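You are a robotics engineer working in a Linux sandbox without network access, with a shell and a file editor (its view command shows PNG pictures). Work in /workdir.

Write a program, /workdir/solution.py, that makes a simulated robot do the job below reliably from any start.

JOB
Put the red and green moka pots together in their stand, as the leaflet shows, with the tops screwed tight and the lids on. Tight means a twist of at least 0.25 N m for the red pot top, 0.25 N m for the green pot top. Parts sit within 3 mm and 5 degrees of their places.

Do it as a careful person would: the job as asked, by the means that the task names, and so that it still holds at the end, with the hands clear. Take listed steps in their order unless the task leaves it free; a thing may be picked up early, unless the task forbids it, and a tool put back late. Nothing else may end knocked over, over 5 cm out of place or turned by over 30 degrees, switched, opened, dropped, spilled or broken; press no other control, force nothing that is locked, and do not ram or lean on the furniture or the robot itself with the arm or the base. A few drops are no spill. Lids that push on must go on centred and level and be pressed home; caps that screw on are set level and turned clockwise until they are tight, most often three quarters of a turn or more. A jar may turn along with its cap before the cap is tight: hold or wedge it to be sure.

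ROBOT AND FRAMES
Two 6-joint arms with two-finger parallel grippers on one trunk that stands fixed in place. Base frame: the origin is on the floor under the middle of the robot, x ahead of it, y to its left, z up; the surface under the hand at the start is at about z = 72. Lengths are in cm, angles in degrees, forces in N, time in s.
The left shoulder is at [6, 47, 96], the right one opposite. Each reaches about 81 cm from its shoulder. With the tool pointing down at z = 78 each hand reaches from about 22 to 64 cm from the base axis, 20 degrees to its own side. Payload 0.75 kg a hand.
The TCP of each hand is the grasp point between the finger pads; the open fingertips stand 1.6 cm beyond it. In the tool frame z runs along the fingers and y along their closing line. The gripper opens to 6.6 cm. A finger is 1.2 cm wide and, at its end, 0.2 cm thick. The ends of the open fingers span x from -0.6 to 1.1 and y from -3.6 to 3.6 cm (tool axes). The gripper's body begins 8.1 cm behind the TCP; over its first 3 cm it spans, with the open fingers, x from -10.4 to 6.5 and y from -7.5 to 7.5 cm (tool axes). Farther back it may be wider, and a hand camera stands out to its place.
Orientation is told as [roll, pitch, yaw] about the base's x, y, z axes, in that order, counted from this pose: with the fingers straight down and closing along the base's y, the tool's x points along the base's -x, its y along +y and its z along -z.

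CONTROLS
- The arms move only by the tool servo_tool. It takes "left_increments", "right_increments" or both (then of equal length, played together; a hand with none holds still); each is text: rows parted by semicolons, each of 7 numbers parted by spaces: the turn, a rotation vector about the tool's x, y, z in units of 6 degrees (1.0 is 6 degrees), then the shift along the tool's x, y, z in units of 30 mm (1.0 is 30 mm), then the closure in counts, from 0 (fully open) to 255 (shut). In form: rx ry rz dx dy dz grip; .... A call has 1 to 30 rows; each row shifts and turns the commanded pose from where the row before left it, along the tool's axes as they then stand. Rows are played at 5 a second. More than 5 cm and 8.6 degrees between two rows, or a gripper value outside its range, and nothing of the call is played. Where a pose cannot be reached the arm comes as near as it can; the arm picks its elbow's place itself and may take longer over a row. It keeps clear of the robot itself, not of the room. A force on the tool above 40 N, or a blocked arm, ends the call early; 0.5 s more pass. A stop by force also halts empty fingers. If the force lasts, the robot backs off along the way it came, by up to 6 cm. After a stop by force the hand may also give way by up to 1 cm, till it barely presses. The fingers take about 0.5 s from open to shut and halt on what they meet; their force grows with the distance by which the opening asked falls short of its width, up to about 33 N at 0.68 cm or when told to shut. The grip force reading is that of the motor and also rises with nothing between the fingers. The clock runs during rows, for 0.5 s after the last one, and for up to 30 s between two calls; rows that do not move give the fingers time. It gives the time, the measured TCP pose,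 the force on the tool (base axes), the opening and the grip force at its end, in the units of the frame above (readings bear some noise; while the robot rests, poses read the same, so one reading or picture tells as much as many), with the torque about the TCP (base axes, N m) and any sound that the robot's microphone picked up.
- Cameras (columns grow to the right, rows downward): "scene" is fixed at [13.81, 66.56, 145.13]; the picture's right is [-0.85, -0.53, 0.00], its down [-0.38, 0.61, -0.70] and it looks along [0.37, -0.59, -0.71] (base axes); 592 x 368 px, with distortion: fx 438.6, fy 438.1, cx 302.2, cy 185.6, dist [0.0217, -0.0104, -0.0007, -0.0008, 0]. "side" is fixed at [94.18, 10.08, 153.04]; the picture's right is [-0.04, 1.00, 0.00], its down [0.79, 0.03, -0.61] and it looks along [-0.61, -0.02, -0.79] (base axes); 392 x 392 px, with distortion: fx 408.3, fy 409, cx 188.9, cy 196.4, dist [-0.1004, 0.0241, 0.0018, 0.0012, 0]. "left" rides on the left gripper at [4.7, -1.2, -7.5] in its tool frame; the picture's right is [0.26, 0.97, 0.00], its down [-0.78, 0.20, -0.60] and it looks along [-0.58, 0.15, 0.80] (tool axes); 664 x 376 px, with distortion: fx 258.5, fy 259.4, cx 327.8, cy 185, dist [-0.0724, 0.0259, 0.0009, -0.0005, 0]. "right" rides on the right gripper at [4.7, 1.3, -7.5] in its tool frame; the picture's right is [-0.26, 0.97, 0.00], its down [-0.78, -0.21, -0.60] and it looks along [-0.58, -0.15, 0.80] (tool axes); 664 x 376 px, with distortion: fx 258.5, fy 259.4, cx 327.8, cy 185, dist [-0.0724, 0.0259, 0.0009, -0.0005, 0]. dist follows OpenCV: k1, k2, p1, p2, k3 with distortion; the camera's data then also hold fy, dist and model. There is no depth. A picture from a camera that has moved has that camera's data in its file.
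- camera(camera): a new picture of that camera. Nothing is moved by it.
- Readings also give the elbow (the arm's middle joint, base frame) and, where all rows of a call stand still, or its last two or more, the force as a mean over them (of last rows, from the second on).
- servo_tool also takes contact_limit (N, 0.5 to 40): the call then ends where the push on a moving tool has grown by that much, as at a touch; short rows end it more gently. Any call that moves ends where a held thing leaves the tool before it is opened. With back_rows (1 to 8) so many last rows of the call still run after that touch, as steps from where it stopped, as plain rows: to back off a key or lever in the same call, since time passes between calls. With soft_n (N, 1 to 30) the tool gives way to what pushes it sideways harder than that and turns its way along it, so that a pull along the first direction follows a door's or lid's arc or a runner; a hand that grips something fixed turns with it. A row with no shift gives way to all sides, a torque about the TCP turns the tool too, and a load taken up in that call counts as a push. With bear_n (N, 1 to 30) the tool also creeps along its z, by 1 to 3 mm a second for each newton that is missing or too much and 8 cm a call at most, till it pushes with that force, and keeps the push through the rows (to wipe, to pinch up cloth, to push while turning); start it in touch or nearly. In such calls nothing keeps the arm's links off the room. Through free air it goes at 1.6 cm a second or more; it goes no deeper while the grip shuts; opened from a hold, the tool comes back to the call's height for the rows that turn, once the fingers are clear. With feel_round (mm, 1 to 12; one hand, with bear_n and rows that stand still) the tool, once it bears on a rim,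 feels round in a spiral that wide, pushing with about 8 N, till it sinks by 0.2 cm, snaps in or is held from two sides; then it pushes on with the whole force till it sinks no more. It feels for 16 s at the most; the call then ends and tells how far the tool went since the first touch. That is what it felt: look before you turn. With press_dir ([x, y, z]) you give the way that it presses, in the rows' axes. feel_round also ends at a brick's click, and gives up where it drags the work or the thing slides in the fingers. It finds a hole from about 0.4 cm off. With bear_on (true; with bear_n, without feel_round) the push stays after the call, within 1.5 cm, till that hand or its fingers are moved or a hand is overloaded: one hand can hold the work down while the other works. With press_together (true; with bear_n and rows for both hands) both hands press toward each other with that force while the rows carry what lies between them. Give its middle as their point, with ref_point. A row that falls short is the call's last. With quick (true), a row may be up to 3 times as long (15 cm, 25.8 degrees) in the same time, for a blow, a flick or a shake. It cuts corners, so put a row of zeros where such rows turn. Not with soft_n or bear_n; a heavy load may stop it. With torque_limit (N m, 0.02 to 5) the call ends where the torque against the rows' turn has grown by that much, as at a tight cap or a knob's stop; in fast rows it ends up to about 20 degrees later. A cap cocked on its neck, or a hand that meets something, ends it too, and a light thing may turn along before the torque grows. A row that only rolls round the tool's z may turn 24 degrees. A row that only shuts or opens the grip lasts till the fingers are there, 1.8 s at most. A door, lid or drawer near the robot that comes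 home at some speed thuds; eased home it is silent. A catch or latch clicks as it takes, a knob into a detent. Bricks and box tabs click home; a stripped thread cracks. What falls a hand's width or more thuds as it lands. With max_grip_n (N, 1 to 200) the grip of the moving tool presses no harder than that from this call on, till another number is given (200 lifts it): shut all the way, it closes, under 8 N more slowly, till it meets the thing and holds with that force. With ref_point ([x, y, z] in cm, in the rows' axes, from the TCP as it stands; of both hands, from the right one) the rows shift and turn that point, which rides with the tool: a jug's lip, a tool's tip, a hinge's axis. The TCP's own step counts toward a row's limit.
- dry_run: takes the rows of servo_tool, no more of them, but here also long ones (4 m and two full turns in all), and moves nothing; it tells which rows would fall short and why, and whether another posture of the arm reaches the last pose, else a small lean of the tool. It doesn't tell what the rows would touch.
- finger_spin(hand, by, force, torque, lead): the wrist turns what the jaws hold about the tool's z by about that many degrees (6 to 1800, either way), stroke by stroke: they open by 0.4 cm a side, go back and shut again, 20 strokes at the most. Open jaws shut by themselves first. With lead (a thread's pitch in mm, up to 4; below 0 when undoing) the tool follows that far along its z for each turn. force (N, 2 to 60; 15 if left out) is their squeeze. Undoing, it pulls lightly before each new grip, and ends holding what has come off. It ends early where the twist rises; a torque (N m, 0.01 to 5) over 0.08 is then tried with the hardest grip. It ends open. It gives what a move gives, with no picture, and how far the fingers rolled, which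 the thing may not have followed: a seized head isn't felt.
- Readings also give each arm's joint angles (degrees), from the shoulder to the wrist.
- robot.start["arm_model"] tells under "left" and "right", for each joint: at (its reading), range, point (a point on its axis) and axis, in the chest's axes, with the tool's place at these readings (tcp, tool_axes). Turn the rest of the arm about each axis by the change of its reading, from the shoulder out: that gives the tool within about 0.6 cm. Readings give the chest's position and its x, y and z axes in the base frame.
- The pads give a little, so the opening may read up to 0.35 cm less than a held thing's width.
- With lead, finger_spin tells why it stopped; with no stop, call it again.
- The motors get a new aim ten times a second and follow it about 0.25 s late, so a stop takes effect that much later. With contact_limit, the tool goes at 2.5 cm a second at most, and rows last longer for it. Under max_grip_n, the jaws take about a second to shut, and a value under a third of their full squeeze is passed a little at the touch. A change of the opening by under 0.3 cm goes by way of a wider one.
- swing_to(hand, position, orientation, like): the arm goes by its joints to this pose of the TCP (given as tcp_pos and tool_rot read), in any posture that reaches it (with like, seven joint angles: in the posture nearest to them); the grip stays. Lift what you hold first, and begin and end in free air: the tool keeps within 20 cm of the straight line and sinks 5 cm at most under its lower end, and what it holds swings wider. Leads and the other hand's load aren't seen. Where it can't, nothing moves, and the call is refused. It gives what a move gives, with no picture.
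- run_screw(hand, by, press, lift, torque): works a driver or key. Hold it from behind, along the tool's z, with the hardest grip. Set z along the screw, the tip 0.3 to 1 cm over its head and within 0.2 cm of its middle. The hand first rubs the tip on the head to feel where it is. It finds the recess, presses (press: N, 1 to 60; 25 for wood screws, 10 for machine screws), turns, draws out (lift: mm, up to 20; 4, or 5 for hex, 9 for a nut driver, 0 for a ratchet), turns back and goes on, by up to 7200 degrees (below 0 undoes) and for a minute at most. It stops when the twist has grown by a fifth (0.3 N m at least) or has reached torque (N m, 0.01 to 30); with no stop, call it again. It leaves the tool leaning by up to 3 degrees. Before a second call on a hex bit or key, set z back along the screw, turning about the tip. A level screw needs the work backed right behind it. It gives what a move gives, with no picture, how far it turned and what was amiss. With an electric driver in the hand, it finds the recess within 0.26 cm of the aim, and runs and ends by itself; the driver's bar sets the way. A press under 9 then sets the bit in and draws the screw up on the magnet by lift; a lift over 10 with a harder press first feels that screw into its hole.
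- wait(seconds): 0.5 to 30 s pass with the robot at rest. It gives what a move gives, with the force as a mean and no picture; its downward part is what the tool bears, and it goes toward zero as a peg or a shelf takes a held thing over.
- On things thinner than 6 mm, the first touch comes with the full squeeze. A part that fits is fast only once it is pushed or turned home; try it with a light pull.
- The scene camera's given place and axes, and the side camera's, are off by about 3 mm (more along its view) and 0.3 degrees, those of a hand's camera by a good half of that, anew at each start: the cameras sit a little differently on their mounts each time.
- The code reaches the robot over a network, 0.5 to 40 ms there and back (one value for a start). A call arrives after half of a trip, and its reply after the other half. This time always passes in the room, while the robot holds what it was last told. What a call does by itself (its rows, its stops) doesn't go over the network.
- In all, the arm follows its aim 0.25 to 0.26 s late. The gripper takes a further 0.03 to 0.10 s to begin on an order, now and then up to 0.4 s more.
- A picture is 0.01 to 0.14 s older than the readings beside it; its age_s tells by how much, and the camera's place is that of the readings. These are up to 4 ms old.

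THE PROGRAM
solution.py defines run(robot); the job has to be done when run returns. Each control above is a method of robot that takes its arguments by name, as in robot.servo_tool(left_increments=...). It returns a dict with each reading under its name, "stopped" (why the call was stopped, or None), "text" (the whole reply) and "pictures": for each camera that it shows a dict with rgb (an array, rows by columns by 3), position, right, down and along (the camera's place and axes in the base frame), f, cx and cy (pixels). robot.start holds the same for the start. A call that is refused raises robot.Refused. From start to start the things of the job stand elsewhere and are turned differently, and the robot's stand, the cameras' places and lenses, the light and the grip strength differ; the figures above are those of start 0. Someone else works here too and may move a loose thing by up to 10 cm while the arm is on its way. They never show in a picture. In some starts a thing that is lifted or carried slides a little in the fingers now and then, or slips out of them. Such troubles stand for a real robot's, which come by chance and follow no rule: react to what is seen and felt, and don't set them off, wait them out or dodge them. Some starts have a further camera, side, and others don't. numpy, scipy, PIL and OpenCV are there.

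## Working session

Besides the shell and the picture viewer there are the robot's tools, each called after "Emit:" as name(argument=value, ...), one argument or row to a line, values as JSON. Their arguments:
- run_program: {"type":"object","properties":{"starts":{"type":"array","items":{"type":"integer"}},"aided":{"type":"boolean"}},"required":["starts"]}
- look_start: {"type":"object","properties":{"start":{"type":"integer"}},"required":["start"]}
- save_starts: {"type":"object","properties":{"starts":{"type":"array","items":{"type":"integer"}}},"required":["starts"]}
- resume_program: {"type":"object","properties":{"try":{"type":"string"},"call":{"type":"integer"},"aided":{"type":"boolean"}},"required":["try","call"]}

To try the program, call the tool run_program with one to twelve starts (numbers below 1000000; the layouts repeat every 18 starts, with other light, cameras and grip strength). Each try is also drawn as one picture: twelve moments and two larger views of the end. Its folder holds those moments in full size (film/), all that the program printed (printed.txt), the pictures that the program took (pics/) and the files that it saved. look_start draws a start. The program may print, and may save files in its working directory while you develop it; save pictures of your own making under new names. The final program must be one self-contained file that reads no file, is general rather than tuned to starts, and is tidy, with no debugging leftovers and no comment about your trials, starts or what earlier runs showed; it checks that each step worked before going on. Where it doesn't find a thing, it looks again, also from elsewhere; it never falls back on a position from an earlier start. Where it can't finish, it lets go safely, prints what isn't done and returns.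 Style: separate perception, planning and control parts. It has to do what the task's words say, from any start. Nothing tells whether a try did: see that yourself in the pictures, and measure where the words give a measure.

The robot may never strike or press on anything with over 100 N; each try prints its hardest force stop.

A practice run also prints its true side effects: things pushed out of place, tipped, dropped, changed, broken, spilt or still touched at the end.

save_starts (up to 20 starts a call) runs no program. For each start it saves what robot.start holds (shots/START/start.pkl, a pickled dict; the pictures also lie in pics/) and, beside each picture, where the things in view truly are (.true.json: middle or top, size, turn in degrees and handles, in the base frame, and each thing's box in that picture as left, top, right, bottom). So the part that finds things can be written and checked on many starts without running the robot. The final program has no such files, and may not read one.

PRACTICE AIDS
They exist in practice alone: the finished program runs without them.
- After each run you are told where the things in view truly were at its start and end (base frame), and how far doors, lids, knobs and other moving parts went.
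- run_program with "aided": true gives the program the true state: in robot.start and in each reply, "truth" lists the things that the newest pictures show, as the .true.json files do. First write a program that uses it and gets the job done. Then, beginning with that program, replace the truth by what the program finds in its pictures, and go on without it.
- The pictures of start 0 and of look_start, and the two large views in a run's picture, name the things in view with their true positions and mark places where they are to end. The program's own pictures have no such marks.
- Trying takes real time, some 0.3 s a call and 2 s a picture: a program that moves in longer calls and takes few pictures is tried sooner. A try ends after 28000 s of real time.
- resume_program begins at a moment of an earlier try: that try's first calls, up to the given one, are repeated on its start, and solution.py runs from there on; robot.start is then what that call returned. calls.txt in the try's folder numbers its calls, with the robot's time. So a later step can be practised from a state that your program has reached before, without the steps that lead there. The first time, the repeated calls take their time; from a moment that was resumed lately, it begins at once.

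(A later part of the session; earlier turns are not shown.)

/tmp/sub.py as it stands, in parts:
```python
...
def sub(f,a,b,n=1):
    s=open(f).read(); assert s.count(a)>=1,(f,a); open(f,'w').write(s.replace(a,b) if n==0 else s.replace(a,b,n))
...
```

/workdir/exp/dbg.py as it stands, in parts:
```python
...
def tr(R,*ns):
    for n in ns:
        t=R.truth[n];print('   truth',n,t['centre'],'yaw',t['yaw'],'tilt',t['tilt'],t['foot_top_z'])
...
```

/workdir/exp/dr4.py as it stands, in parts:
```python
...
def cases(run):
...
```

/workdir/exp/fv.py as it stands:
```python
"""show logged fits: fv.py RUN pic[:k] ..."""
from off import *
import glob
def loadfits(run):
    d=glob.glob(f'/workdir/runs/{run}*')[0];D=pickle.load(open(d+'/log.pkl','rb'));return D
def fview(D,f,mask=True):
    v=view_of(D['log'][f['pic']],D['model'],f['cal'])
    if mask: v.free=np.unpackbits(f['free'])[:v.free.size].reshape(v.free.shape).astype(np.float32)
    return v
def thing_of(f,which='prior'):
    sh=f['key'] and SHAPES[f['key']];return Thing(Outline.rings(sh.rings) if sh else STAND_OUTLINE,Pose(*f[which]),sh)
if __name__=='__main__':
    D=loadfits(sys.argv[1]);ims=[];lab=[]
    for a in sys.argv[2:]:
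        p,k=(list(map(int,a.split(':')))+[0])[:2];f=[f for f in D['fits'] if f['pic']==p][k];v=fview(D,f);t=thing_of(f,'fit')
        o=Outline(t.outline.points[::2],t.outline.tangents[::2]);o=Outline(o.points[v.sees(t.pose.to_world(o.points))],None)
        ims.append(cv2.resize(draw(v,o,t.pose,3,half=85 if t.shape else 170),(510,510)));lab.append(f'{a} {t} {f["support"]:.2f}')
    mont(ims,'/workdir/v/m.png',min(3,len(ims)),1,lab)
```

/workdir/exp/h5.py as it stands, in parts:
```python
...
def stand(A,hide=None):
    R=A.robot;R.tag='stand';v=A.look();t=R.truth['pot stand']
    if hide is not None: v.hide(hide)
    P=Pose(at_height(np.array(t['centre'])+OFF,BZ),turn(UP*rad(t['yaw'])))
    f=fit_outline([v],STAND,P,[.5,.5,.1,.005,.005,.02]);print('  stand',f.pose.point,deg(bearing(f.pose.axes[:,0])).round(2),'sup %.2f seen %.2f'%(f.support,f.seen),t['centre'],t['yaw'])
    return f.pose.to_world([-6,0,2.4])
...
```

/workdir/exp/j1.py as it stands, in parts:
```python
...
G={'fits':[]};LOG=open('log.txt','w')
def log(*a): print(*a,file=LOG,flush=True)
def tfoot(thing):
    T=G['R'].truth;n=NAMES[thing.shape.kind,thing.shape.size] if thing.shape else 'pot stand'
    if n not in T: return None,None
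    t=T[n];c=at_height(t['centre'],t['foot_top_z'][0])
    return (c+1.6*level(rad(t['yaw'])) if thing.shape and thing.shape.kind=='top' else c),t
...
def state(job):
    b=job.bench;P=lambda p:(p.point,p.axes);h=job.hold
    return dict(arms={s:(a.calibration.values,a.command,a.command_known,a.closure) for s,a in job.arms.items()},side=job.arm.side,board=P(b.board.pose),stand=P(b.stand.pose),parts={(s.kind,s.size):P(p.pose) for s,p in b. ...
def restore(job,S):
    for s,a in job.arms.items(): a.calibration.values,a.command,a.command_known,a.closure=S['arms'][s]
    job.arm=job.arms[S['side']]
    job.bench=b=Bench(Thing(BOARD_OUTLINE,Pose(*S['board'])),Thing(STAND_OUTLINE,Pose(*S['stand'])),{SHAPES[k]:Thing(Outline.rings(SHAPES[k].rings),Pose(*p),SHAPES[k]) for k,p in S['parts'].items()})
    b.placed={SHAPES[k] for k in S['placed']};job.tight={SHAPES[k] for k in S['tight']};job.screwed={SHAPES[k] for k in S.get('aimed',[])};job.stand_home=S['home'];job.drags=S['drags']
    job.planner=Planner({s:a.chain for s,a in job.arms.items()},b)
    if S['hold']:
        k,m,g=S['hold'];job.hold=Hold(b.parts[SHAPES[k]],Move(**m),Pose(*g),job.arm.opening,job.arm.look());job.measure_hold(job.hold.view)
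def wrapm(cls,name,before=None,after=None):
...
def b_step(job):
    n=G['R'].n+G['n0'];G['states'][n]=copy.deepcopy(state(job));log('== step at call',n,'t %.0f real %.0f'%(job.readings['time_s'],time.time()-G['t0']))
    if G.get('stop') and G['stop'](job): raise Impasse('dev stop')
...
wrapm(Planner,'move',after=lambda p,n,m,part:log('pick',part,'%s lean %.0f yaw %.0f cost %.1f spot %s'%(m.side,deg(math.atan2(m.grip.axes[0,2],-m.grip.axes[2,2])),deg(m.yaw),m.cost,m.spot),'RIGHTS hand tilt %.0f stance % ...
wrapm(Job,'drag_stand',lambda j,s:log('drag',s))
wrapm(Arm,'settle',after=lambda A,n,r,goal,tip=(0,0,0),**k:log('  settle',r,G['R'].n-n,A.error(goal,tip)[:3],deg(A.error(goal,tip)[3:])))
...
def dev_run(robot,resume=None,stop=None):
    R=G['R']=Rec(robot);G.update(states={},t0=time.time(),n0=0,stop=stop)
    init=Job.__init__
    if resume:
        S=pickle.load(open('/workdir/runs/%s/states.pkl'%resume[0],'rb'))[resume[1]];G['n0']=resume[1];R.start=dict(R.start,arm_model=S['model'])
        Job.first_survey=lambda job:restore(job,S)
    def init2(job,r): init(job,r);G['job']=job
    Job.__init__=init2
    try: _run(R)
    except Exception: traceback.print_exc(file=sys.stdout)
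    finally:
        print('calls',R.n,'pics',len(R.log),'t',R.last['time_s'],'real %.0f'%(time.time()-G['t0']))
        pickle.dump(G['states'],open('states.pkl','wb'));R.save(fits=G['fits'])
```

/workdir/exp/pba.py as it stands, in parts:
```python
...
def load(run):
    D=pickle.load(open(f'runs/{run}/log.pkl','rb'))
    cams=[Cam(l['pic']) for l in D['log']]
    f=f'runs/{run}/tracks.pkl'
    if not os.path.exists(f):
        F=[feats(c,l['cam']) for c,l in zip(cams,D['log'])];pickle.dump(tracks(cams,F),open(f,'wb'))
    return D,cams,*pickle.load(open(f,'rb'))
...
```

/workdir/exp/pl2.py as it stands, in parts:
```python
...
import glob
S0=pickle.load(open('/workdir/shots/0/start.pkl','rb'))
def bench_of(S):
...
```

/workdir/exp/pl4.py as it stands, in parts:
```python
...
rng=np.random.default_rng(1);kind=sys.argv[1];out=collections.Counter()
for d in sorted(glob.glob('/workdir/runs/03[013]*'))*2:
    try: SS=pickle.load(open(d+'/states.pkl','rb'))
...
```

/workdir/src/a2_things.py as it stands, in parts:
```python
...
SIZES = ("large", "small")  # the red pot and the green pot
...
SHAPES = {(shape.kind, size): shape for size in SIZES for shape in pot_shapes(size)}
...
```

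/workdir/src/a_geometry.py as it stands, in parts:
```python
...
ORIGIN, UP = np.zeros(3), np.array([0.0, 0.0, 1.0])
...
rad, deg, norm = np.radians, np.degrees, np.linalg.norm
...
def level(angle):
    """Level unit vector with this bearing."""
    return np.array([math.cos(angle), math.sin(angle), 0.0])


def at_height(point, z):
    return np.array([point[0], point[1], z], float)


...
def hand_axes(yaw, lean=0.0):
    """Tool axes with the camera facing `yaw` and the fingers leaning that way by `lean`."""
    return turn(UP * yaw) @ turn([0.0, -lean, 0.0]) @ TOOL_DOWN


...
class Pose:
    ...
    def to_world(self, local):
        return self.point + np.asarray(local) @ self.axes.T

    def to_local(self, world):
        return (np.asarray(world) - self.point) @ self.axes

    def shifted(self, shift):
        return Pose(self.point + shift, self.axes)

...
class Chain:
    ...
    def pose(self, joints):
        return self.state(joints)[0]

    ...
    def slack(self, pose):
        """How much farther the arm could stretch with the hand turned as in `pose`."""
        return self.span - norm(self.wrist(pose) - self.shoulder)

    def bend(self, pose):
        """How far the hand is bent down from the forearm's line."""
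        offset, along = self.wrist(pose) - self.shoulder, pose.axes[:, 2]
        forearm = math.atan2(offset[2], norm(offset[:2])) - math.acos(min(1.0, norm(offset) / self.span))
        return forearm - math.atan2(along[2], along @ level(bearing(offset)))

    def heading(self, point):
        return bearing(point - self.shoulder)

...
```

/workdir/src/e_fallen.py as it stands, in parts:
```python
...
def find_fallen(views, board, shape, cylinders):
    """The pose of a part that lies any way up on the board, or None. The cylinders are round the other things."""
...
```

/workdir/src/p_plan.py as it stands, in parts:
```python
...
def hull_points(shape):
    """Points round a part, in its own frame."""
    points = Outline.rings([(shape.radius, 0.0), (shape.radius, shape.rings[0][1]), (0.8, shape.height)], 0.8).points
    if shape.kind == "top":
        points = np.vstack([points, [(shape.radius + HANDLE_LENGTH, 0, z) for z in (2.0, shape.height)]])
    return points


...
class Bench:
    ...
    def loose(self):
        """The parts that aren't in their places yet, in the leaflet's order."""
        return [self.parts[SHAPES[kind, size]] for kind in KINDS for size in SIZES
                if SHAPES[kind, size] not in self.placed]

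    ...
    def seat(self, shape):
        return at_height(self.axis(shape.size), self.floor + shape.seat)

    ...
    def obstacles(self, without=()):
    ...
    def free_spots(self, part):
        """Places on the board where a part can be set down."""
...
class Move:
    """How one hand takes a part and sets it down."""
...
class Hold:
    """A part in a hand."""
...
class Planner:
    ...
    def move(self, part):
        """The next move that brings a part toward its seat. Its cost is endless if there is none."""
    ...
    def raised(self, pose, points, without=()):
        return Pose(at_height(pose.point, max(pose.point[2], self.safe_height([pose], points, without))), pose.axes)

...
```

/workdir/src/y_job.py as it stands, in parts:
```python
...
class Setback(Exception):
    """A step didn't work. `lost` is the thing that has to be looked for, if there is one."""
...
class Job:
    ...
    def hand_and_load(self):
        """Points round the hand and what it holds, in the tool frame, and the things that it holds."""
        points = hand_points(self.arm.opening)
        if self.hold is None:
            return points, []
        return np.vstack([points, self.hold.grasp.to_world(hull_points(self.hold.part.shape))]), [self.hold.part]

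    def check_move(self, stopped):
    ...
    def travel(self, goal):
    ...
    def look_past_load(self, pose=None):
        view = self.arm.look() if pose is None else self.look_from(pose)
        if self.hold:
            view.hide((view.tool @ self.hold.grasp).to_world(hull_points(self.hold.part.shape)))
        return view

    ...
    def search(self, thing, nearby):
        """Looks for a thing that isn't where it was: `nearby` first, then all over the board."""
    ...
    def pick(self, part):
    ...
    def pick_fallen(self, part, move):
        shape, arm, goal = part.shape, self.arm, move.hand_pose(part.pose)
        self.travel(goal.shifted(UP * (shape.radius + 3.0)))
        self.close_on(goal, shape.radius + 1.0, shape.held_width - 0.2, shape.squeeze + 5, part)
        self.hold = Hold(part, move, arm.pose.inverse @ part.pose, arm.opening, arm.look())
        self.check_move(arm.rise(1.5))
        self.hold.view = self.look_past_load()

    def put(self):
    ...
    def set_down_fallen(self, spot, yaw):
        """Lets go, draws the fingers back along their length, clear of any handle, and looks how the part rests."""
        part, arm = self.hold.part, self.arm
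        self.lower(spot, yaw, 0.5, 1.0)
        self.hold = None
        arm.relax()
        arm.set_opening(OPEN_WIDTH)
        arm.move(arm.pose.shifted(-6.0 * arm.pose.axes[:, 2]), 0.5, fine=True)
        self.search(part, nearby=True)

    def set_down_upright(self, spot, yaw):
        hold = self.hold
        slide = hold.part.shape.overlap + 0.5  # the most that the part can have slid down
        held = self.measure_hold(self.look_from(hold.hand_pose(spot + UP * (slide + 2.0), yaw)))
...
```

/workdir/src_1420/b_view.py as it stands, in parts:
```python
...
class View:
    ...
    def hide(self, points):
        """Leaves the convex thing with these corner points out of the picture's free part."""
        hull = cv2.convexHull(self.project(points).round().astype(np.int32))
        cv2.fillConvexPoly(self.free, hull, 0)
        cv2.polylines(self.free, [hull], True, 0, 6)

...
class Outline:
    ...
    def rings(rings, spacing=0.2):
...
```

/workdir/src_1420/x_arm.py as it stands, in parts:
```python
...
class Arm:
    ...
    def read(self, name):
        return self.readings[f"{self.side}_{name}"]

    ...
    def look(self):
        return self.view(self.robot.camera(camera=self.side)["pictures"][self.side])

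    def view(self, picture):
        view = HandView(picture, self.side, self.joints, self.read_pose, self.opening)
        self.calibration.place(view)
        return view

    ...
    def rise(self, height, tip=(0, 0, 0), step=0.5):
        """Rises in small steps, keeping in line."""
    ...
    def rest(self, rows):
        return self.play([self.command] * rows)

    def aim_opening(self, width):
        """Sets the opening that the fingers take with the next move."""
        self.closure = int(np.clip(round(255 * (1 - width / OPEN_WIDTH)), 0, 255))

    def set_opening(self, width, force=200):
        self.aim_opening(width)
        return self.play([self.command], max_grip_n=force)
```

```bash
cd /workdir; cat src/b_view.py; cat src/d_detect.py | head -c 17000
```

```text
# ======================================================================================
# Perception: pictures and edges
# ======================================================================================

# Outline of the finger on the tool's +y side, with y counted from its pad.
FINGER_OUTLINE = np.array(
    [(x, y, 1.65) for x in (-0.6, 0.8) for y in (0.0, 0.3)]
    + [(x, y, -3.7) for x in (-2.9, 1.3) for y in (0.3, 2.2)]
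    + [(1.9, 1.2, -3.7), (1.9, 2.6, -3.7)]
    + [(x, y, -6.0) for x in (-3.5, 1.6) for y in (0.3, 4.0)])


def sample(image, pixels):
    """Bilinear samples of an image at an array of (column, row) places."""
    flat = np.asarray(pixels, np.float32).reshape(-1, 2)
    padded = np.vstack([flat, np.zeros((-len(flat) % 512, 2), np.float32)]).reshape(-1, 512, 2)
    values = cv2.remap(image, padded, None, cv2.INTER_LINEAR, borderMode=cv2.BORDER_CONSTANT)
    values = values.reshape(-1, *image.shape[2:])[:len(flat)]
    return values.reshape(pixels.shape[:-1] + image.shape[2:])


class View:
    """A picture and the camera that took it."""

    def __init__(self, picture):
        self.rgb = np.ascontiguousarray(picture["rgb"])
        self.focal = np.array([picture["f"], picture.get("fy", picture["f"])], float)
        self.middle = np.array([picture["cx"], picture["cy"]], float)
        self.distortion = np.array(picture.get("dist", np.zeros(5)), float)
        axes = nearest_rotation(np.array([picture[k] for k in ("right", "down", "along")]).T)
        self.camera = Pose(np.array(picture["position"], float), axes)
        self.tone = cv2.GaussianBlur(self.rgb.astype(np.float32) / 255, (0, 0), 0.6) ** 0.7
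        self.free = np.zeros(self.rgb.shape[:2], np.float32)  # 1 where the picture shows the room
        self.free[4:-4, 4:-4] = 1

    def hide(self, points):
        """Leaves the convex thing with these corner points out of the picture's free part."""
        hull = cv2.convexHull(self.project(points).round().astype(np.int32))
        cv2.fillConvexPoly(self.free, hull, 0)
        cv2.polylines(self.free, [hull], True, 0, 6)

    def project(self, points):
        local = self.camera.to_local(points)
        depth = np.maximum(local[..., 2], 0.05)
        x, y = local[..., 0] / depth, local[..., 1] / depth
        r2 = np.minimum(x * x + y * y, 9.0)
        k1, k2, p1, p2, k3 = self.distortion
        gain = 1 + r2 * (k1 + r2 * (k2 + r2 * k3))
        bent = np.stack([x * gain + 2 * p1 * x * y + p2 * (r2 + 2 * x * x),
                         y * gain + p1 * (r2 + 2 * y * y) + 2 * p2 * x * y], -1)
        return np.clip(bent * self.focal + self.middle, -4000, 4000)

    def undistort(self, pixels):
        matrix = np.diag(np.r_[self.focal, 1.0])
        matrix[:2, 2] = self.middle
        pixels = np.asarray(pixels, float).reshape(-1, 1, 2)
        flat = cv2.undistortPointsIter(pixels, matrix, self.distortion, None, None, (3, 30, 1e-8))
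        return flat.reshape(-1, 2)

    def sees(self, points):
        return sample(self.free, self.project(points)) > 0.99

    def normals(self, points, tangents):
        """Pixels of points on a curve and the curve's normals in the picture."""
        pixels = self.project(points)
        along = self.project(points + 0.01 * tangents) - pixels
        along /= norm(along, axis=-1, keepdims=True) + 1e-12
        return pixels, np.stack([-along[..., 1], along[..., 0]], -1)

    def trace(self, points, tangents, reach):
        """Looks for the edge within `reach` pixels of each point on a curve."""
        pixels, normals = self.normals(points, tangents)
        steps = np.arange(-reach - 0.75, reach + 0.8, 0.25)
        profile = sample(self.tone, pixels[:, None] + steps[:, None] * normals[:, None])
        change, steps = profile[:, 4:] - profile[:, :-4], steps[2:-2]
        strength = norm(change, axis=2)
        peak = np.zeros(strength.shape, bool)
        peak[:, 1:-1] = (strength[:, 1:-1] >= strength[:, :-2]) & (strength[:, 1:-1] > strength[:, 2:])
        merit = peak * np.sqrt(strength) * np.exp(-0.5 * (steps / reach) ** 2)
        rows, best = np.arange(len(points)), np.clip(merit.argmax(1), 1, len(steps) - 2)
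        before, top, after = (strength[rows, best + k] for k in (-1, 0, 1))
        fine = np.clip(0.5 * (before - after) / (before - 2 * top + after - 1e-9), -1, 1)
        visible = sample(self.free, pixels) > 0.99
        found = visible & (merit.max(1) > 0)
        slope = np.stack([((self.project(points + 0.01 * axis) - pixels) * normals).sum(1) / 0.01
                          for axis in np.eye(3)], 1)
        glare = visible & (profile.min(axis=(1, 2)) > 0.97)
        return Trace(steps[best] + 0.25 * fine, slope, top * found, np.sign(change[rows, best].sum(1)), visible, glare)


class HandView(View):
    """A hand camera's picture, with the arm's readings when it was taken."""

    def __init__(self, picture, side, joints, read_tool, opening):
        super().__init__(picture)
        self.side, self.joints, self.tool = side, joints, read_tool
        self.mount = Pose(read_tool.to_local(self.camera.point), read_tool.axes.T @ self.camera.axes)
        for sign in (1, -1):
            self.hide(read_tool.to_world((FINGER_OUTLINE + [0, opening / 2, 0]) * [1, sign, 1]))


@dataclass
class Trace:
    offset: np.ndarray    # pixels from each point to its edge
    slope: np.ndarray     # pixels that the point moves that way for a cm along x, y and z
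    strength: np.ndarray
    sign: np.ndarray      # 1 where the picture gets brighter that way
    visible: np.ndarray
    glare: np.ndarray     # where the picture is too bright to show an edge


def edge_weights(strength, miss, reach):
    return strength ** 2 / (strength ** 2 + 0.04 ** 2) / (1 + (miss / (0.4 * reach)) ** 2) ** 2


@dataclass
class Outline:
    """Edges of a thing as points with tangents, in the thing's own frame."""
    points: np.ndarray
    tangents: np.ndarray

    @staticmethod
    def rings(rings, spacing=0.2):
        points, tangents = [], []
        for radius, height in rings:
            count = max(16, int(2 * np.pi * radius / spacing))
            angle = np.arange(count) * 2 * np.pi / count
            cos, sin, one = np.cos(angle), np.sin(angle), np.ones(count)
            points.append(np.c_[radius * cos, radius * sin, height * one])
            tangents.append(np.c_[-sin, cos, 0 * one])
        return Outline(np.vstack(points), np.vstack(tangents))

    @staticmethod
    def lines(lines, spacing):
        points, tangents = [], []
        for start, end in np.array(lines, float):
            count = max(1, int(norm(end - start) / spacing))
            points.append(start + (np.arange(count)[:, None] + 0.5) / count * (end - start))
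            tangents.append(np.tile(unit(end - start), (count, 1)))
        return Outline(np.vstack(points), np.vstack(tangents))

    @staticmethod
    def rectangle(length, width, height, spacing):
        corners = np.array([(1, 1, 1), (-1, 1, 1), (-1, -1, 1), (1, -1, 1)]) * [length / 2, width / 2, height]
        return Outline.lines(list(zip(corners, np.roll(corners, -1, 0))), spacing)

    def shifted(self, shift):
        return Outline(self.points + shift, self.tangents)

    def shown(self, pose, eye):
        """The points and tangents that a thing in this pose shows to an eye; for these edges, to any eye."""
        return pose.to_world(self.points), self.tangents @ pose.axes.T

    def __add__(self, other):
        return Outline(np.vstack([self.points, other.points]), np.vstack([self.tangents, other.tangents]))


@dataclass
class Fit:
    pose: Pose
    support: float  # share of the visible outline that lies on an edge
    seen: float     # share of the outline that is visible


def edge_scores(views, points, tangents):
    """How well each row of points, with their tangents, lies on edges in the views."""
    total, count = 0.0, 0.25 * points.shape[1]
    for view in views:
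        pixels, normals = view.normals(points, tangents)
        soft = cv2.GaussianBlur(view.tone, (0, 0), 1.0)
        slope_x, slope_y = (sample(cv2.Sobel(soft, -1, *order), pixels) for order in ((1, 0), (0, 1)))
        across = norm(slope_x * normals[..., :1] + slope_y * normals[..., 1:], axis=-1)
        along = norm(slope_x * normals[..., 1:] - slope_y * normals[..., :1], axis=-1)
        visible = sample(view.free, pixels) > 0.99
        total += (visible * (across - 2 * along).clip(0) / (across + 0.25)).sum(1)
        count += visible.sum(1)
    return total / count


def search_outline(view, outline, pose, span, step=0.07):
    """The few level shifts of `pose`, within `span`, at which the outline lies best on edges."""
    ticks = np.arange(-span, span + 1e-6, step)
    shifts = np.stack(np.meshgrid(ticks, ticks, [0.0]), -1).reshape(-1, 1, 3)
    points, tangents = outline.shown(pose, view.camera.point)
    scores = edge_scores([view], points[::2] + shifts, tangents[::2])
    peaks = scores * (scores == ndimage.maximum_filter(scores.reshape(len(ticks), -1), 3).ravel())
    return [pose.shifted(shift) for shift in shifts[np.argsort(-peaks)[:3], 0]]


def fit_outline(views, outline, pose, spread, reaches=(4, 3, 2, 1.5, 1.5)):
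    """Refines `pose` so that the outline lies on the edges in the views.

    `spread` is how far the pose may be off: three shifts and three turns along its own axes.
    Bright things bleed into dark ones in a picture; that shift is fitted along with the pose.
    """
    start, bleed = pose, 0.1
    frame = np.kron(np.eye(2), start.axes)
    prior = np.zeros((7, 7))
    prior[:6, :6] = frame @ np.diag(1 / np.square(spread)) @ frame.T
    prior[6, 6] = 1 / 0.1 ** 2
    for reach in reaches:
        curves = [outline.shown(pose, view.camera.point) for view in views]
        traces = [view.trace(*curve, reach) for view, curve in zip(views, curves)]
        rows = np.vstack([np.c_[trace.slope, np.cross(points - pose.point, trace.slope), -trace.sign]
                          for trace, (points, _) in zip(traces, curves)])
        offset = np.concatenate([trace.offset for trace in traces])
        strength = np.concatenate([trace.strength for trace in traces])
        wanted = np.r_[pose.error_to(start), 0.1]
        step = np.r_[np.zeros(6), bleed]
        for _ in range(4):
            weighted = rows.T * edge_weights(strength, offset - rows @ step, reach)
            step = np.linalg.solve(weighted @ rows + prior, weighted @ offset + prior @ wanted)
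        pose, bleed = Pose(pose.point + step[:3], turn(step[3:6]) @ pose.axes), step[6]
    visible = np.concatenate([trace.visible for trace in traces])
    hits = (np.abs(offset - rows @ step) < 0.6) & (strength > 0.025)
    glare = sum(trace.glare.sum() for trace in traces)
    return Fit(pose, hits.sum() / max(visible.sum() - 0.7 * glare, 1), visible.mean())


# ======================================================================================
# Perception: finding the things
# ======================================================================================

BOARD_HEIGHT = 73.2  # about; it is measured
RESTING_HEIGHTS = (0.0, -1.2, POCKET_FLOOR, STAND_SIZE[2])  # over the board: it, the table, a pocket, the stand
LEAST_SUPPORT, GOOD_SUPPORT = 0.42, 0.7  # share of an outline that must, and that should lie on edges
BOARD_OUTLINE = Outline.rectangle(*BOARD_SIZE, 0.0, 1.0)
STAND_OUTLINE = sum((Outline.rings([(radius, STAND_SIZE[2])]).shifted([along, 0, 0])
                     for along, radius in POCKETS.values()), Outline.rectangle(*STAND_SIZE, 0.3))

# Blueness, greenness and lightness, counted from the board's.
BOARD_TINT, WOOD, COFFEE = (0.0, 0.0, 0.0), (-0.5, -0.02, -0.05), (-0.75, -0.03, -0.15)
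WHITE, DARK_METAL = (-0.2, 0.0, 0.27), (-0.2, 0.01, -0.3)
PAINT = {"large": (-0.75, -0.21, -0.1), "small": (-0.09, 0.21, -0.1)}
SHADED_PAINT = {"large": (-0.47, -0.11, -0.6), "small": (-0.18, 0.09, -0.6)}


def patches(shape):
    """What a part looks like from above: inner radius, outer radius, height and tint of its patches."""
    return {"boiler": [(0.0, 1.3, shape.height, DARK_METAL)],
            "funnel": [(0.0, 1.3, shape.rings[0][1], COFFEE)],
            "gasket": [(shape.radius - 0.5, shape.radius - 0.2, 0.8, WHITE), (0.0, 0.9, 0.55, BOARD_TINT)],
            "plate": [(0.7, 1.3, 0.15, WHITE)],
            "top": [(0.8, 2.0, shape.height, SHADED_PAINT[shape.size])],
            "lid": [(1.2, 2.2, 0.8, PAINT[shape.size])]}[shape.kind]


@dataclass(eq=False)
class Thing:
    outline: Outline
    pose: Pose          # of its foot; a top's x axis points along its handle
    shape: Shape = None

    def __str__(self):
        return str(self.shape or "stand")

    @property
    def middle(self):
        """The middle of a part's upper rim."""
        return self.pose.to_world([0.0, 0.0, self.shape.rings[0][1]])

    @property
    def fallen(self):
        return bool(self.shape and self.shape.profile) and self.pose.axes[2, 2] < math.cos(rad(12))


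def tints(tone):
    red, green, blue = np.moveaxis(np.log(tone + 0.05), -1, 0)
    return np.stack([blue - red, green - (red + blue) / 2, (red + green + blue) / 3], -1)


def likeness(tint, wanted):
    """From 1 for the wanted tint down to 0 for a very different one."""
    spread = np.array([0.07, 0.04, 0.35]) + [0.2, 0.25, 0.0] * np.abs(wanted)
    return 1 / (1 + (((tint - wanted) / spread) ** 2).sum(-1) / 4)


def board_points(board, margin):
    """A grid of points on the board, up to `margin` from its edges."""
    ticks = (np.arange(margin - size / 2, size / 2 - margin + 0.1, 0.5) for size in BOARD_SIZE)
    return board.to_world(np.stack(np.meshgrid(*ticks, [0.0]), -1).reshape(-1, 3))


def balanced(views, board):
    """The views that show enough of the board, with their tints counted from the board's."""
    points, kept = board_points(board, 1.0), []
    for view in views:
        tint = tints(view.tone)
        seen = sample(tint, view.project(points))[view.sees(points)]
        if len(seen) > 150:
            view.tint = np.float32(tint - np.median(seen[seen[:, 0] >= np.median(seen[:, 0])], axis=0))
            kept.append(view)
    return kept


class Chart:
    """Views redrawn from straight above, as they meet level planes."""

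    def __init__(self, views, middle, half_size, cell):
        self.views, self.cell, self.layers = views, cell, {}
        xs, ys = (centre + np.arange(-half, half + cell / 2, cell) for centre, half in zip(middle, half_size))
        self.grid = np.stack(np.meshgrid(xs, ys, [middle[2]], indexing="ij"), -1)[:, :, 0]

    def layer(self, height):
        """Sums over the views, at this height: their weights, tints and doubled edge directions."""
        height = round(height, 2)
        if height not in self.layers:
            coarse = cv2.resize(self.grid, None, fx=0.25, fy=0.25) + UP * height
            empty = np.zeros(self.grid.shape[:2] + (6,), np.float32)
            self.layers[height] = sum((self.share(view, coarse) for view in self.views), empty)
        return self.layers[height]

    def share(self, view, coarse):
        ray, size = view.camera.point - coarse, self.grid.shape[1::-1]
        sharpness = cv2.resize(np.float32(20 * ray[..., 2] / (ray ** 2).sum(2)).clip(0, 1), size)
        pixels = cv2.resize(np.float32(view.project(coarse)), size)
        tone, free, tint = (cv2.remap(image, pixels, None, cv2.INTER_LINEAR)
                            for image in (view.tone, view.free, view.tint))
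        weight, soft = (free > 0.99) * sharpness ** 2, cv2.GaussianBlur(tone, (5, 5), 0.8)
        by_x, by_y = (cv2.Sobel(soft, -1, *order, scale=1 / 8) for order in ((0, 1), (1, 0)))
        cos, sin = (cv2.transform(part, np.ones((1, 3))) for part in (by_x ** 2 - by_y ** 2, 2 * by_x * by_y))
        gain = weight / (cv2.magnitude(cos, sin) + 0.025 ** 2)
        return cv2.merge([weight, *(weight * plane for plane in cv2.split(tint)), gain * cos, gain * sin])

    def offsets(self, reach):
        ticks = np.arange(-math.ceil(reach / self.cell), math.ceil(reach / self.cell) + 1) * self.cell
        return np.meshgrid(ticks, ticks, indexing="ij")

    @staticmethod
    def gather(image, kernel):
        return cv2.filter2D(np.float32(image), -1, np.float32(kernel), borderType=cv2.BORDER_CONSTANT)

    def tint(self, height):
        sums = self.layer(height)
        return sums[..., 1:4] / (sums[..., :1] + 1e-4)

    def patch_tint(self, inner, outer, height):
        distance = np.hypot(*self.offsets(outer))
        kernel = (distance >= inner) & (distance <= outer)
        sums = self.gather(self.layer(height)[..., :4], kernel / kernel.sum())
        return sums[..., 1:] / (sums[..., :1] + 1e-3)

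    def ring_score(self, radius, height):
        """For each place: how much of a ring around it lies on edges, from -1 to 1."""
        x, y = self.offsets(radius + 3 * self.cell)
        kernel, angle = np.exp(-((np.hypot(x, y) - radius) / self.cell) ** 2), 2 * np.arctan2(y, x)
        kernel, sums = kernel / kernel.sum(), self.layer(height)
        edges = self.gather(sums[..., 4], kernel * np.cos(angle)) + self.gather(sums[..., 5], kernel * np.sin(angle))
        return edges / (self.gather(sums[..., 0], kernel) + 0.1)

    def rings_score(self, rings, lift):
        scores = [self.ring_score(radius, height + lift) for radius, height in rings]
        return np.average(scores, axis=0, weights=[radius for radius, _ in rings])

    def part_scores(self, shape, lift):
        """For each place: how well the edges and the colours fit this part, standing `lift` over the board."""
        edges = self.rings_score(shape.rings, lift)
        if shape.kind == "plate":  # unlike a gasket, it has no hole
            edges -= self.ring_score(shape.radius - 0.7, 0.15 + lift).clip(0)
        return edges, np.prod([likeness(self.patch_tint(inner, outer, height + lift), tint)
                               for inner, outer, height, tint in patches(shape)], axis=0)

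    def best_box(self, merit, size, yaws):
        """The box in which the merit stands out most from the merit just around it, and by how much."""
        x, y = self.offsets(norm(size) / 2 + 3)
        scores = []
        for yaw in yaws:
            beyond = np.maximum(np.abs(x * math.cos(yaw) + y * math.sin(yaw)) - size[0] / 2,
                                np.abs(y * math.cos(yaw) - x * math.sin(yaw)) - size[1] / 2)
            inside, around = beyond < 0, (beyond > 0) & (beyond < 2)
            scores.append(self.gather(merit, inside / inside.sum() - around / around.sum()))
        which, row, column = np.unravel_index(np.argmax(scores), (len(yaws),) + merit.shape)
        return upright(self.grid[row, column], yaws[which]), np.max(scores)


def glimpse_board(views):
    """Where the blue board lies, roughly, or None. Its x axis points to the robot's left."""
    for view in views:
        view.tint = np.float32(tints(view.tone))
    chart = Chart(views, (45.0, 0.0, BOARD_HEIGHT), (35, 65), 0.5)
    blue, green, _ = cv2.split(chart.tint(0.0))
    pose, contrast = chart.best_box((blue - 2 * np.abs(green)).clip(0, 0.2), BOARD_SIZE, rad(np.arange(60, 121, 2)))
    return pose if contrast > 0.02 else None


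def find_board(views):
    pose = glimpse_board(views)
    if pose is None:
        return None
    fit = fit_outline(views, BOARD_OUTLINE, pose, [1, 1, 0.3, 1e-4, 1e-4, 0.03], reaches=(10, 6, 4, 3, 2))
    return Thing(BOARD_OUTLINE, fit.pose)


def find_stand(views, board):
    """The stand, with its x axis pointing from the large pocket to the small one, or None."""
    chart = Chart(balanced(views, board), board.point, (24, 34), 0.25)
    tint = chart.tint(STAND_SIZE[2])
    pose, _ = chart.best_box(likeness(tint, WOOD) * (1 - likeness(tint, BOARD_TINT)), STAND_SIZE[:2],
                             rad(np.arange(0, 180, 3)))
    fits = [fit_outline(chart.views, STAND_OUTLINE, pose.turned(UP * flip, pose.point),
                        [1, 1, 0.2, 1e-4, 1e-4, 0.05], reaches=(8, 5, 3, 2, 1.5)) for flip in (0, np.pi)]
    best = max(fits, key=lambda fit: fit.support)
    return Thing(STAND_OUTLINE, best.pose) if best.support > 0.4 else None


def find_loaded_stand(views, board, near, uppermost):
    """The stand, somewhere about the pose `near`, found by the thing that is uppermost at each pocket, or None."""
    chart, scores = Chart(balanced(views, board), near.point, (20, 20), 0.125), []
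    for thing, (_, radius) in zip(uppermost, POCKETS.values()):
        rings = thing.shape.rings if thing.shape else [(radius, STAND_SIZE[2])]
        scores.append(ndimage.maximum_filter(chart.rings_score(rings, thing.pose.point[2] - near.point[2]).clip(0), 3))
    yaws = near.yaw + rad(np.arange(-40, 41))
    pairs = np.array([np.prod([ndimage.shift(score, -along * level(yaw)[:2] / chart.cell, order=0)
                               for score, (along, _) in zip(scores, POCKETS.values())], axis=0) for yaw in yaws])
    which, row, column = np.unravel_index(pairs.argmax(), pairs.shape)
    return Thing(STAND_OUTLINE, upright(chart.grid[row, column], yaws[which])) if pairs.max() > 0.2 else None


def handle_yaw(views, shape, foot):
    """The bearing of a top's handle, from the edges of its bar and of the spout opposite."""
    rim, top = shape.radius, shape.height
    outline = Outline.lines([[(rim + 0.3, y, top - 1.0), (rim + 2.0, y, top - 1.0)] for y in (-0.38, 0.38)]
                            + [[(-rim - 0.5, 0, top), (-rim + 0.1, y, top)] for y in (-0.85, 0.85)], 0.1)
    yaws = rad(np.arange(0, 360, 1.5))
    axes = np.array([turn(UP * yaw).T for yaw in yaws])
    scores = edge_scores(views, foot + outline.points @ axes, outline.tangents @ axes)
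    return yaws[ndimage.gaussian_filter1d(scores, 1.5, mode="wrap").argmax()]


def part_candidates(chart, board, shape, lifts):
    """Places where a part may stand: for each its merit, how well the colours fit, and the part's foot."""
    to_holder = np.min([norm(chart.grid - board.to_world(place), axis=2) for place in HOLDERS], axis=0)
    for lift in {*lifts, RAIL_HEIGHT * (shape.kind == "plate")}:
        edges, colours = chart.part_scores(shape, lift)
        merit = edges * colours * (shape.kind == "funnel" or to_holder > 2.0)
        peaks = (edges == ndimage.maximum_filter(edges, 9)) & (merit > 0.2)
        yield from zip(merit[peaks], colours[peaks], chart.grid[peaks] + UP * lift)


def find_parts(views, board, shapes, taken=(), lifts=(0.0,), near=None):
    """Those of the parts that show in the views, away from the things that are `taken`."""
    area = (board.point, (22, 33)) if near is None else (at_height(near, board.point[2]), (17, 17))
    chart = Chart(balanced(views, board), *area, 0.125)
    if not chart.views:
        return {}
    candidates = [(merit, colours, foot, i) for i, shape in enumerate(shapes)
                  for merit, colours, foot in part_candidates(chart, board, shape, lifts)
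                  if all(norm((foot - other.pose.point)[:2]) > other.shape.radius for other in taken)]
    sites, feet, scores = [], {}, np.zeros((len(shapes), len(candidates)))
    tries = collections.Counter()
    for _, colours, foot, i in sorted(candidates, key=lambda candidate: -candidate[0]):
        site = next((j for j, other in enumerate(sites) if norm((foot - other)[:2]) < 3.3), len(sites))
        if site == len(sites):
            sites.append(foot)
        tries[i, site] += 1
        if tries[i, site] <= len(lifts):
            fit = fit_outline(chart.views, Outline.rings(shapes[i].rings), upright(foot),
                              [0.3, 0.3, 0.02, 1e-4, 1e-4, 1e-4], reaches=(3, 2, 1.5))
            if fit.support > 0.36 and fit.support * colours > max(scores[i, site], 0.2):
                scores[i, site], feet[i, site] = fit.support * colours, fit.pose.point
    found = {}
    for i, site in zip(*linear_sum_assignment(scores, maximize=True)):
        if (i, site) in feet:
            shape, foot = shapes[i], feet[i, site]
            yaw = handle_yaw(chart.views, shape, foot) if shape.kind == "top" else 0.0
            found[shape] = Thing(Outline.rings(shape.rings), upright(foot, yaw), shape)
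    return found


def shows(views, board, part):
    """Whether the views show a part at its place, by its edges and its colour."""
    inner, outer, height, tint = patches(part.shape)[0]
    chart = Chart(balanced(views, board), part.pose.point, (4, 4), 0.125)
    fit = fit_outline(views, part.outline, part.pose, [0.2, 0.2, 0.1, 0.01, 0.01, 1e-3], (2, 1.5))
    return (fit.support > LEAST_SUPPORT and bool(chart.views)
            and likeness(chart.patch_tint(inner, outer, height)[32, 32], tint) > 0.45)


def as_seated(view, part):
    """A seated part with the edges that show it best. A plate, white on white, shows by the gasket round it."""
    if part.shape.kind != "plate":
        return part
    upper, lower = (Outline.rings([(part.shape.radius + 0.4, z)]) for z in (0.18, -0.6))
    facing = ((part.pose.to_local(view.camera.point) - lower.points) * lower.points)[:, :2].sum(1) > 0
    return replace(part, outline=upper + Outline(lower.points[facing], lower.tangents[facing]))


def measure(view, thing, span=1.2, rise=0.1, tilt=0.005, askew=False):
    """The pose of a thing that is about where it is thought to be, or None if it isn't there.

    It may be `span` to the side, about `rise` higher or lower, and tilted by about `tilt`. With
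    `askew` it may also have swung in the fingers, or hang by one side on the rim of the part under it.
    """
    def fits(start, tilt, reaches=(3, 2.5, 2, 1.5, 1.5)):
        spread = [1, 1, rise, tilt, tilt, 1e-3 if thing.shape else 0.03]
        return [fit_outline([view], thing.outline, pose, spread, reaches)
                for pose in [start, *search_outline(view, thing.outline, start, span)]]

    def merit(fit):
        miss = thing.pose.error_to(fit.pose)
        return fit.support - 0.1 * norm(miss[:3]) - 0.5 * norm(miss[3:])

    found = fits(thing.pose, tilt)
    if askew and max(found, key=merit).support < GOOD_SUPPORT:
        for pose in (thing.pose.shifted(UP * rise * share) for share in (-2.6, -1.3, 0.0)):
            found += fits(pose, tilt) + fits(pose, tilt, (7, 5, 4, 3, 2, 1.5, 1.5))
        for way in range(0, 360, 60):
            found += fits(thing.pose.turned(level(rad(way)) * rad(7), thing.middle).shifted(UP * 0.2), 0.06)
    fit = max(found, key=merit)
    return fit.pose if fit.seen > 0.1 and fit.support > LEAST_SUPPORT else None
```

```bash
cd /workdir; python3 - <<'E'
import sys;sys.path.insert(0,'exp')
from sub import *
f='src/y_job.py'
sub(f,'''        self.hold = Hold(part, move, arm.pose.inverse @ part.pose, arm.opening, arm.look())
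        self.check_move(arm.rise(1.5))
        self.hold.view = self.look_past_load()
''','''        self.hold = Hold(part, move, arm.pose.inverse @ part.pose, arm.opening, arm.look())
        self.hold.view.hide(part.pose.to_world(hull_points(shape)))
        self.check_move(arm.rise(1.5))
''')
sub(f,'''        self.search(part, nearby=True)

    def set_down_upright''','''        self.search(part, nearby=True)
        if part.fallen:
            raise Setback(f"the {part} doesn't stand yet")

    def set_down_upright''')
f='exp/j1.py'
sub(f,"dict(vars(h.move))","{k:(P(v) if isinstance(v,Pose) else v) for k,v in vars(h.move).items()}")
sub(f,"Move(**m)","Move(**{a:(Pose(*v) if isinstance(v,tuple) else v) for a,v in m.items()})")
sub(f,"wrapm(Job,'drag_stand'","""def a_fallen(j,n,r,thing,views):
    c,t=tfoot(thing)
    log('  locate_fallen',thing,r,len(views),'pics to',len(G['R'].log)-1,thing.shape and thing.pose.to_world([0,0,thing.shape.height/2]),'tilt %.0f'%deg(math.acos(np.clip(thing.pose.axes[2,2],-1,1))),t and (t['centre'],t['tilt']))
wrapm(Job,'locate_fallen',after=a_fallen)
def a_loc(j,n,r,thing,views,near=None):
    c,t=tfoot(thing);log('  locate',thing,r,len(views),'pics to',len(G['R'].log)-1,thing.pose.point,t and (t['centre'],t['tilt']))
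wrapm(Job,'locate',after=a_loc)
wrapm(Job,'drag_stand'""")
E
cat > exp/drop3.py <<'E'
# drop parts on purpose, let the job recover
def fumble(job,rng,lo=50,hi=62):
    A=job.arm;h=job.hold;part=h.part;b=job.bench;kind=part.shape.kind;l0=math.atan2(h.move.grip.axes[0,2],-h.move.grip.axes[2,2])
    s=rng.uniform(0,1)**2;aim=part.pose.point*(1-s)+b.seat(part.shape)*s
    aim=b.board.pose.to_world(np.clip(b.board.pose.to_local(aim),[-17,-9,0],[17,6,0]))
    if kind!='funnel':
        o=b.obstacles([part]).cylinders;aim=max((p for p in b.free_spots(part) if abs(b.board.pose.to_local(p)[1])<9 and norm((p-A.chain.shoulder)[:2])<60),key=lambda p:(np.hypot(p[0]-o[:,0],p[1]-o[:,1])-o[:,2]).min(),default=aim)
    lean=rad(rng.uniform(lo,hi)) if kind!='funnel' else l0+rad(rng.uniform(8,25))
    if kind!='funnel': lean=np.clip(l0-lean,rad(-42),1)
    best=None
    for _ in range(60):
        yaw=A.chain.heading(aim)+rad(rng.uniform(-130,130))
        p=job.planner.raised(Pose(at_height(aim,b.floor+5),hand_axes(yaw,lean)),*job.hand_and_load())
        if A.chain.slack(p.shifted(UP*8))>2 and 25<deg(A.chain.bend(p))<112: best=p;break
        aim=aim-0.3*level(A.chain.heading(aim))
    if best: job.travel(best);A.move(best.shifted(-UP*1.2),.5)
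    part.pose=A.pose@h.grasp;job.hold=None;A.set_opening(6.6);A.rest(8);A.move(A.pose.shifted(UP*6),1.5);A.aim_opening(1.5)
_step=Job.step
def step(job):
    b=job.bench
    if 'todo' not in G:
        rng=G['rng']=np.random.default_rng(int(abs(b.stand.pose.point[0])*1000))
        G['top']=SHAPES['top',SIZES[rng.integers(2)]]
        G['todo']={SHAPES['funnel','large'],SHAPES['funnel','small'],SHAPES['boiler',SIZES[rng.integers(2)]],G['top']}
    if job.hold and job.hold.part.shape in G['todo']:
        part=job.hold.part;G['todo'].remove(part.shape);log('FUMBLE',part);fumble(job,G['rng']);raise Setback(f'DROPPED {part}',part)
    if len(b.placed)>=4 and not job.hold:
        top=b.parts[G['top']];b_step(job)
        if top.shape in G['todo'] or top.fallen: job.pick(top);return True
        print('all recovered');return False
    return _step(job)
Job.step=step
Job.left_undone=lambda j:['experiment']
def run(robot): dev_run(robot)
E
cat > exp/pl5.py <<'E'
"""ordinary plans, old against new"""
import sys,pickle,glob
def core(d):
    g={};exec(''.join(open('/workdir/'+f.replace('src',d)).read() for f in open('/workdir/%s/ORDER'%d).read().split()),g);return g
S0=pickle.load(open('/workdir/shots/0/start.pkl','rb'))
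def plan(g,S):
    Pose,Thing,SH=g['Pose'],g['Thing'],g['SHAPES']
    b=g['Bench'](Thing(g['BOARD_OUTLINE'],Pose(*S['board'])),Thing(g['STAND_OUTLINE'],Pose(*S['stand'])),{SH[k]:Thing(g['Outline'].rings(SH[k].rings),Pose(*p),SH[k]) for k,p in S['parts'].items()})
    b.placed={SH[k] for k in S['placed']}
    if not b.loose(): return None,None
    rd=dict(S0,arm_model=S['model']);P=g['Planner']({s:g['Arm'](None,rd,s).chain for s in('left','right')},b)
    return b.loose()[0],P.move(b.loose()[0])
import math,numpy as np
A,B=core('src_1300'),core('src');n=0
for d in sorted(glob.glob('/workdir/runs/03[013]*')):
    try: SS=pickle.load(open(d+'/states.pkl','rb'))
    except Exception: continue
    for S in SS.values():
        if S['hold']: continue
        p,a=plan(A,S);_,b=plan(B,S)
        if p is None: continue
        n+=1;lb=math.atan2(b.grip.axes[0,2],-b.grip.axes[2,2])
        if a is None or abs(a.cost-b.cost)>.05 or a.side!=b.side or abs(a.lean-lb)>.01 or abs(a.pick_yaw-b.yaw)>.01: print(d[-11:],p,a and (a.side,round(a.cost,2),round(np.degrees(a.lean)),round(np.degrees(a.pick_yaw)),a.spot is not None),(b.side,round(b.cost,2),round(np.degrees(lb)),round(np.degrees(b.yaw)),b.spot is not None))
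print(n)
E
./build.sh core exp/j1.py exp/drop3.py; cd exp; time python3 pl5.py 2>&1 | sed 's/np.float64//g' | tail -30
```

```text
33_start114 small gasket ('left', (0.22), 3, 13, False) ('left', (0.3), 3, 13, False)
487
real	1m59.290s
user	1m59.180s
sys	0m0.060s
```

```bash
cd /workdir/exp; cat > dr5.py <<'E'
from dr4 import *
for x in cases(sys.argv[1]):
    if x['key'][0] not in sys.argv[2:]: continue
    sh=SHAPES[x['key']];tr=x['truth'];b=x['bench'];ids=x['ids']
    if not ids: continue
    V=x['V'](ids);t=time.time()
    pose=find_fallen(V,x['board'],sh,b.obstacles([b.stand,b.parts[sh]]).cylinders)
    if pose is None: print('NONE',x['run'],x['key'],tr['tilt']);continue
    e=pose.to_world([0,0,sh.height/2])-tr['centre']-x['off']
    print(x['run'],x['key'],len(V),'%.2f'%norm(e),'tilt %.0f'%deg(math.acos(pose.axes[2,2])),tr['tilt'],'%.1fs'%(time.time()-t),flush=True)
E
timeout 100 python3 dr5.py 035_start12 funnel | head -8
```

```text
122 ('funnel', 'large') 26 0.24 tilt 63 65 11.9s
122 ('funnel', 'small') 26 0.12 tilt 66 65 13.0s
123 ('funnel', 'large') 26 0.18 tilt 179 180 11.6s
123 ('funnel', 'small') 26 0.10 tilt 180 180 11.2s
126 ('funnel', 'large') 26 0.09 tilt 64 65 10.9s
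126 ('funnel', 'small') 26 0.12 tilt 66 65 13.6s
128 ('funnel', 'large') 26 0.07 tilt 65 65 11.3s
128 ('funnel', 'small') 26 0.06 tilt 66 65 10.6s
```

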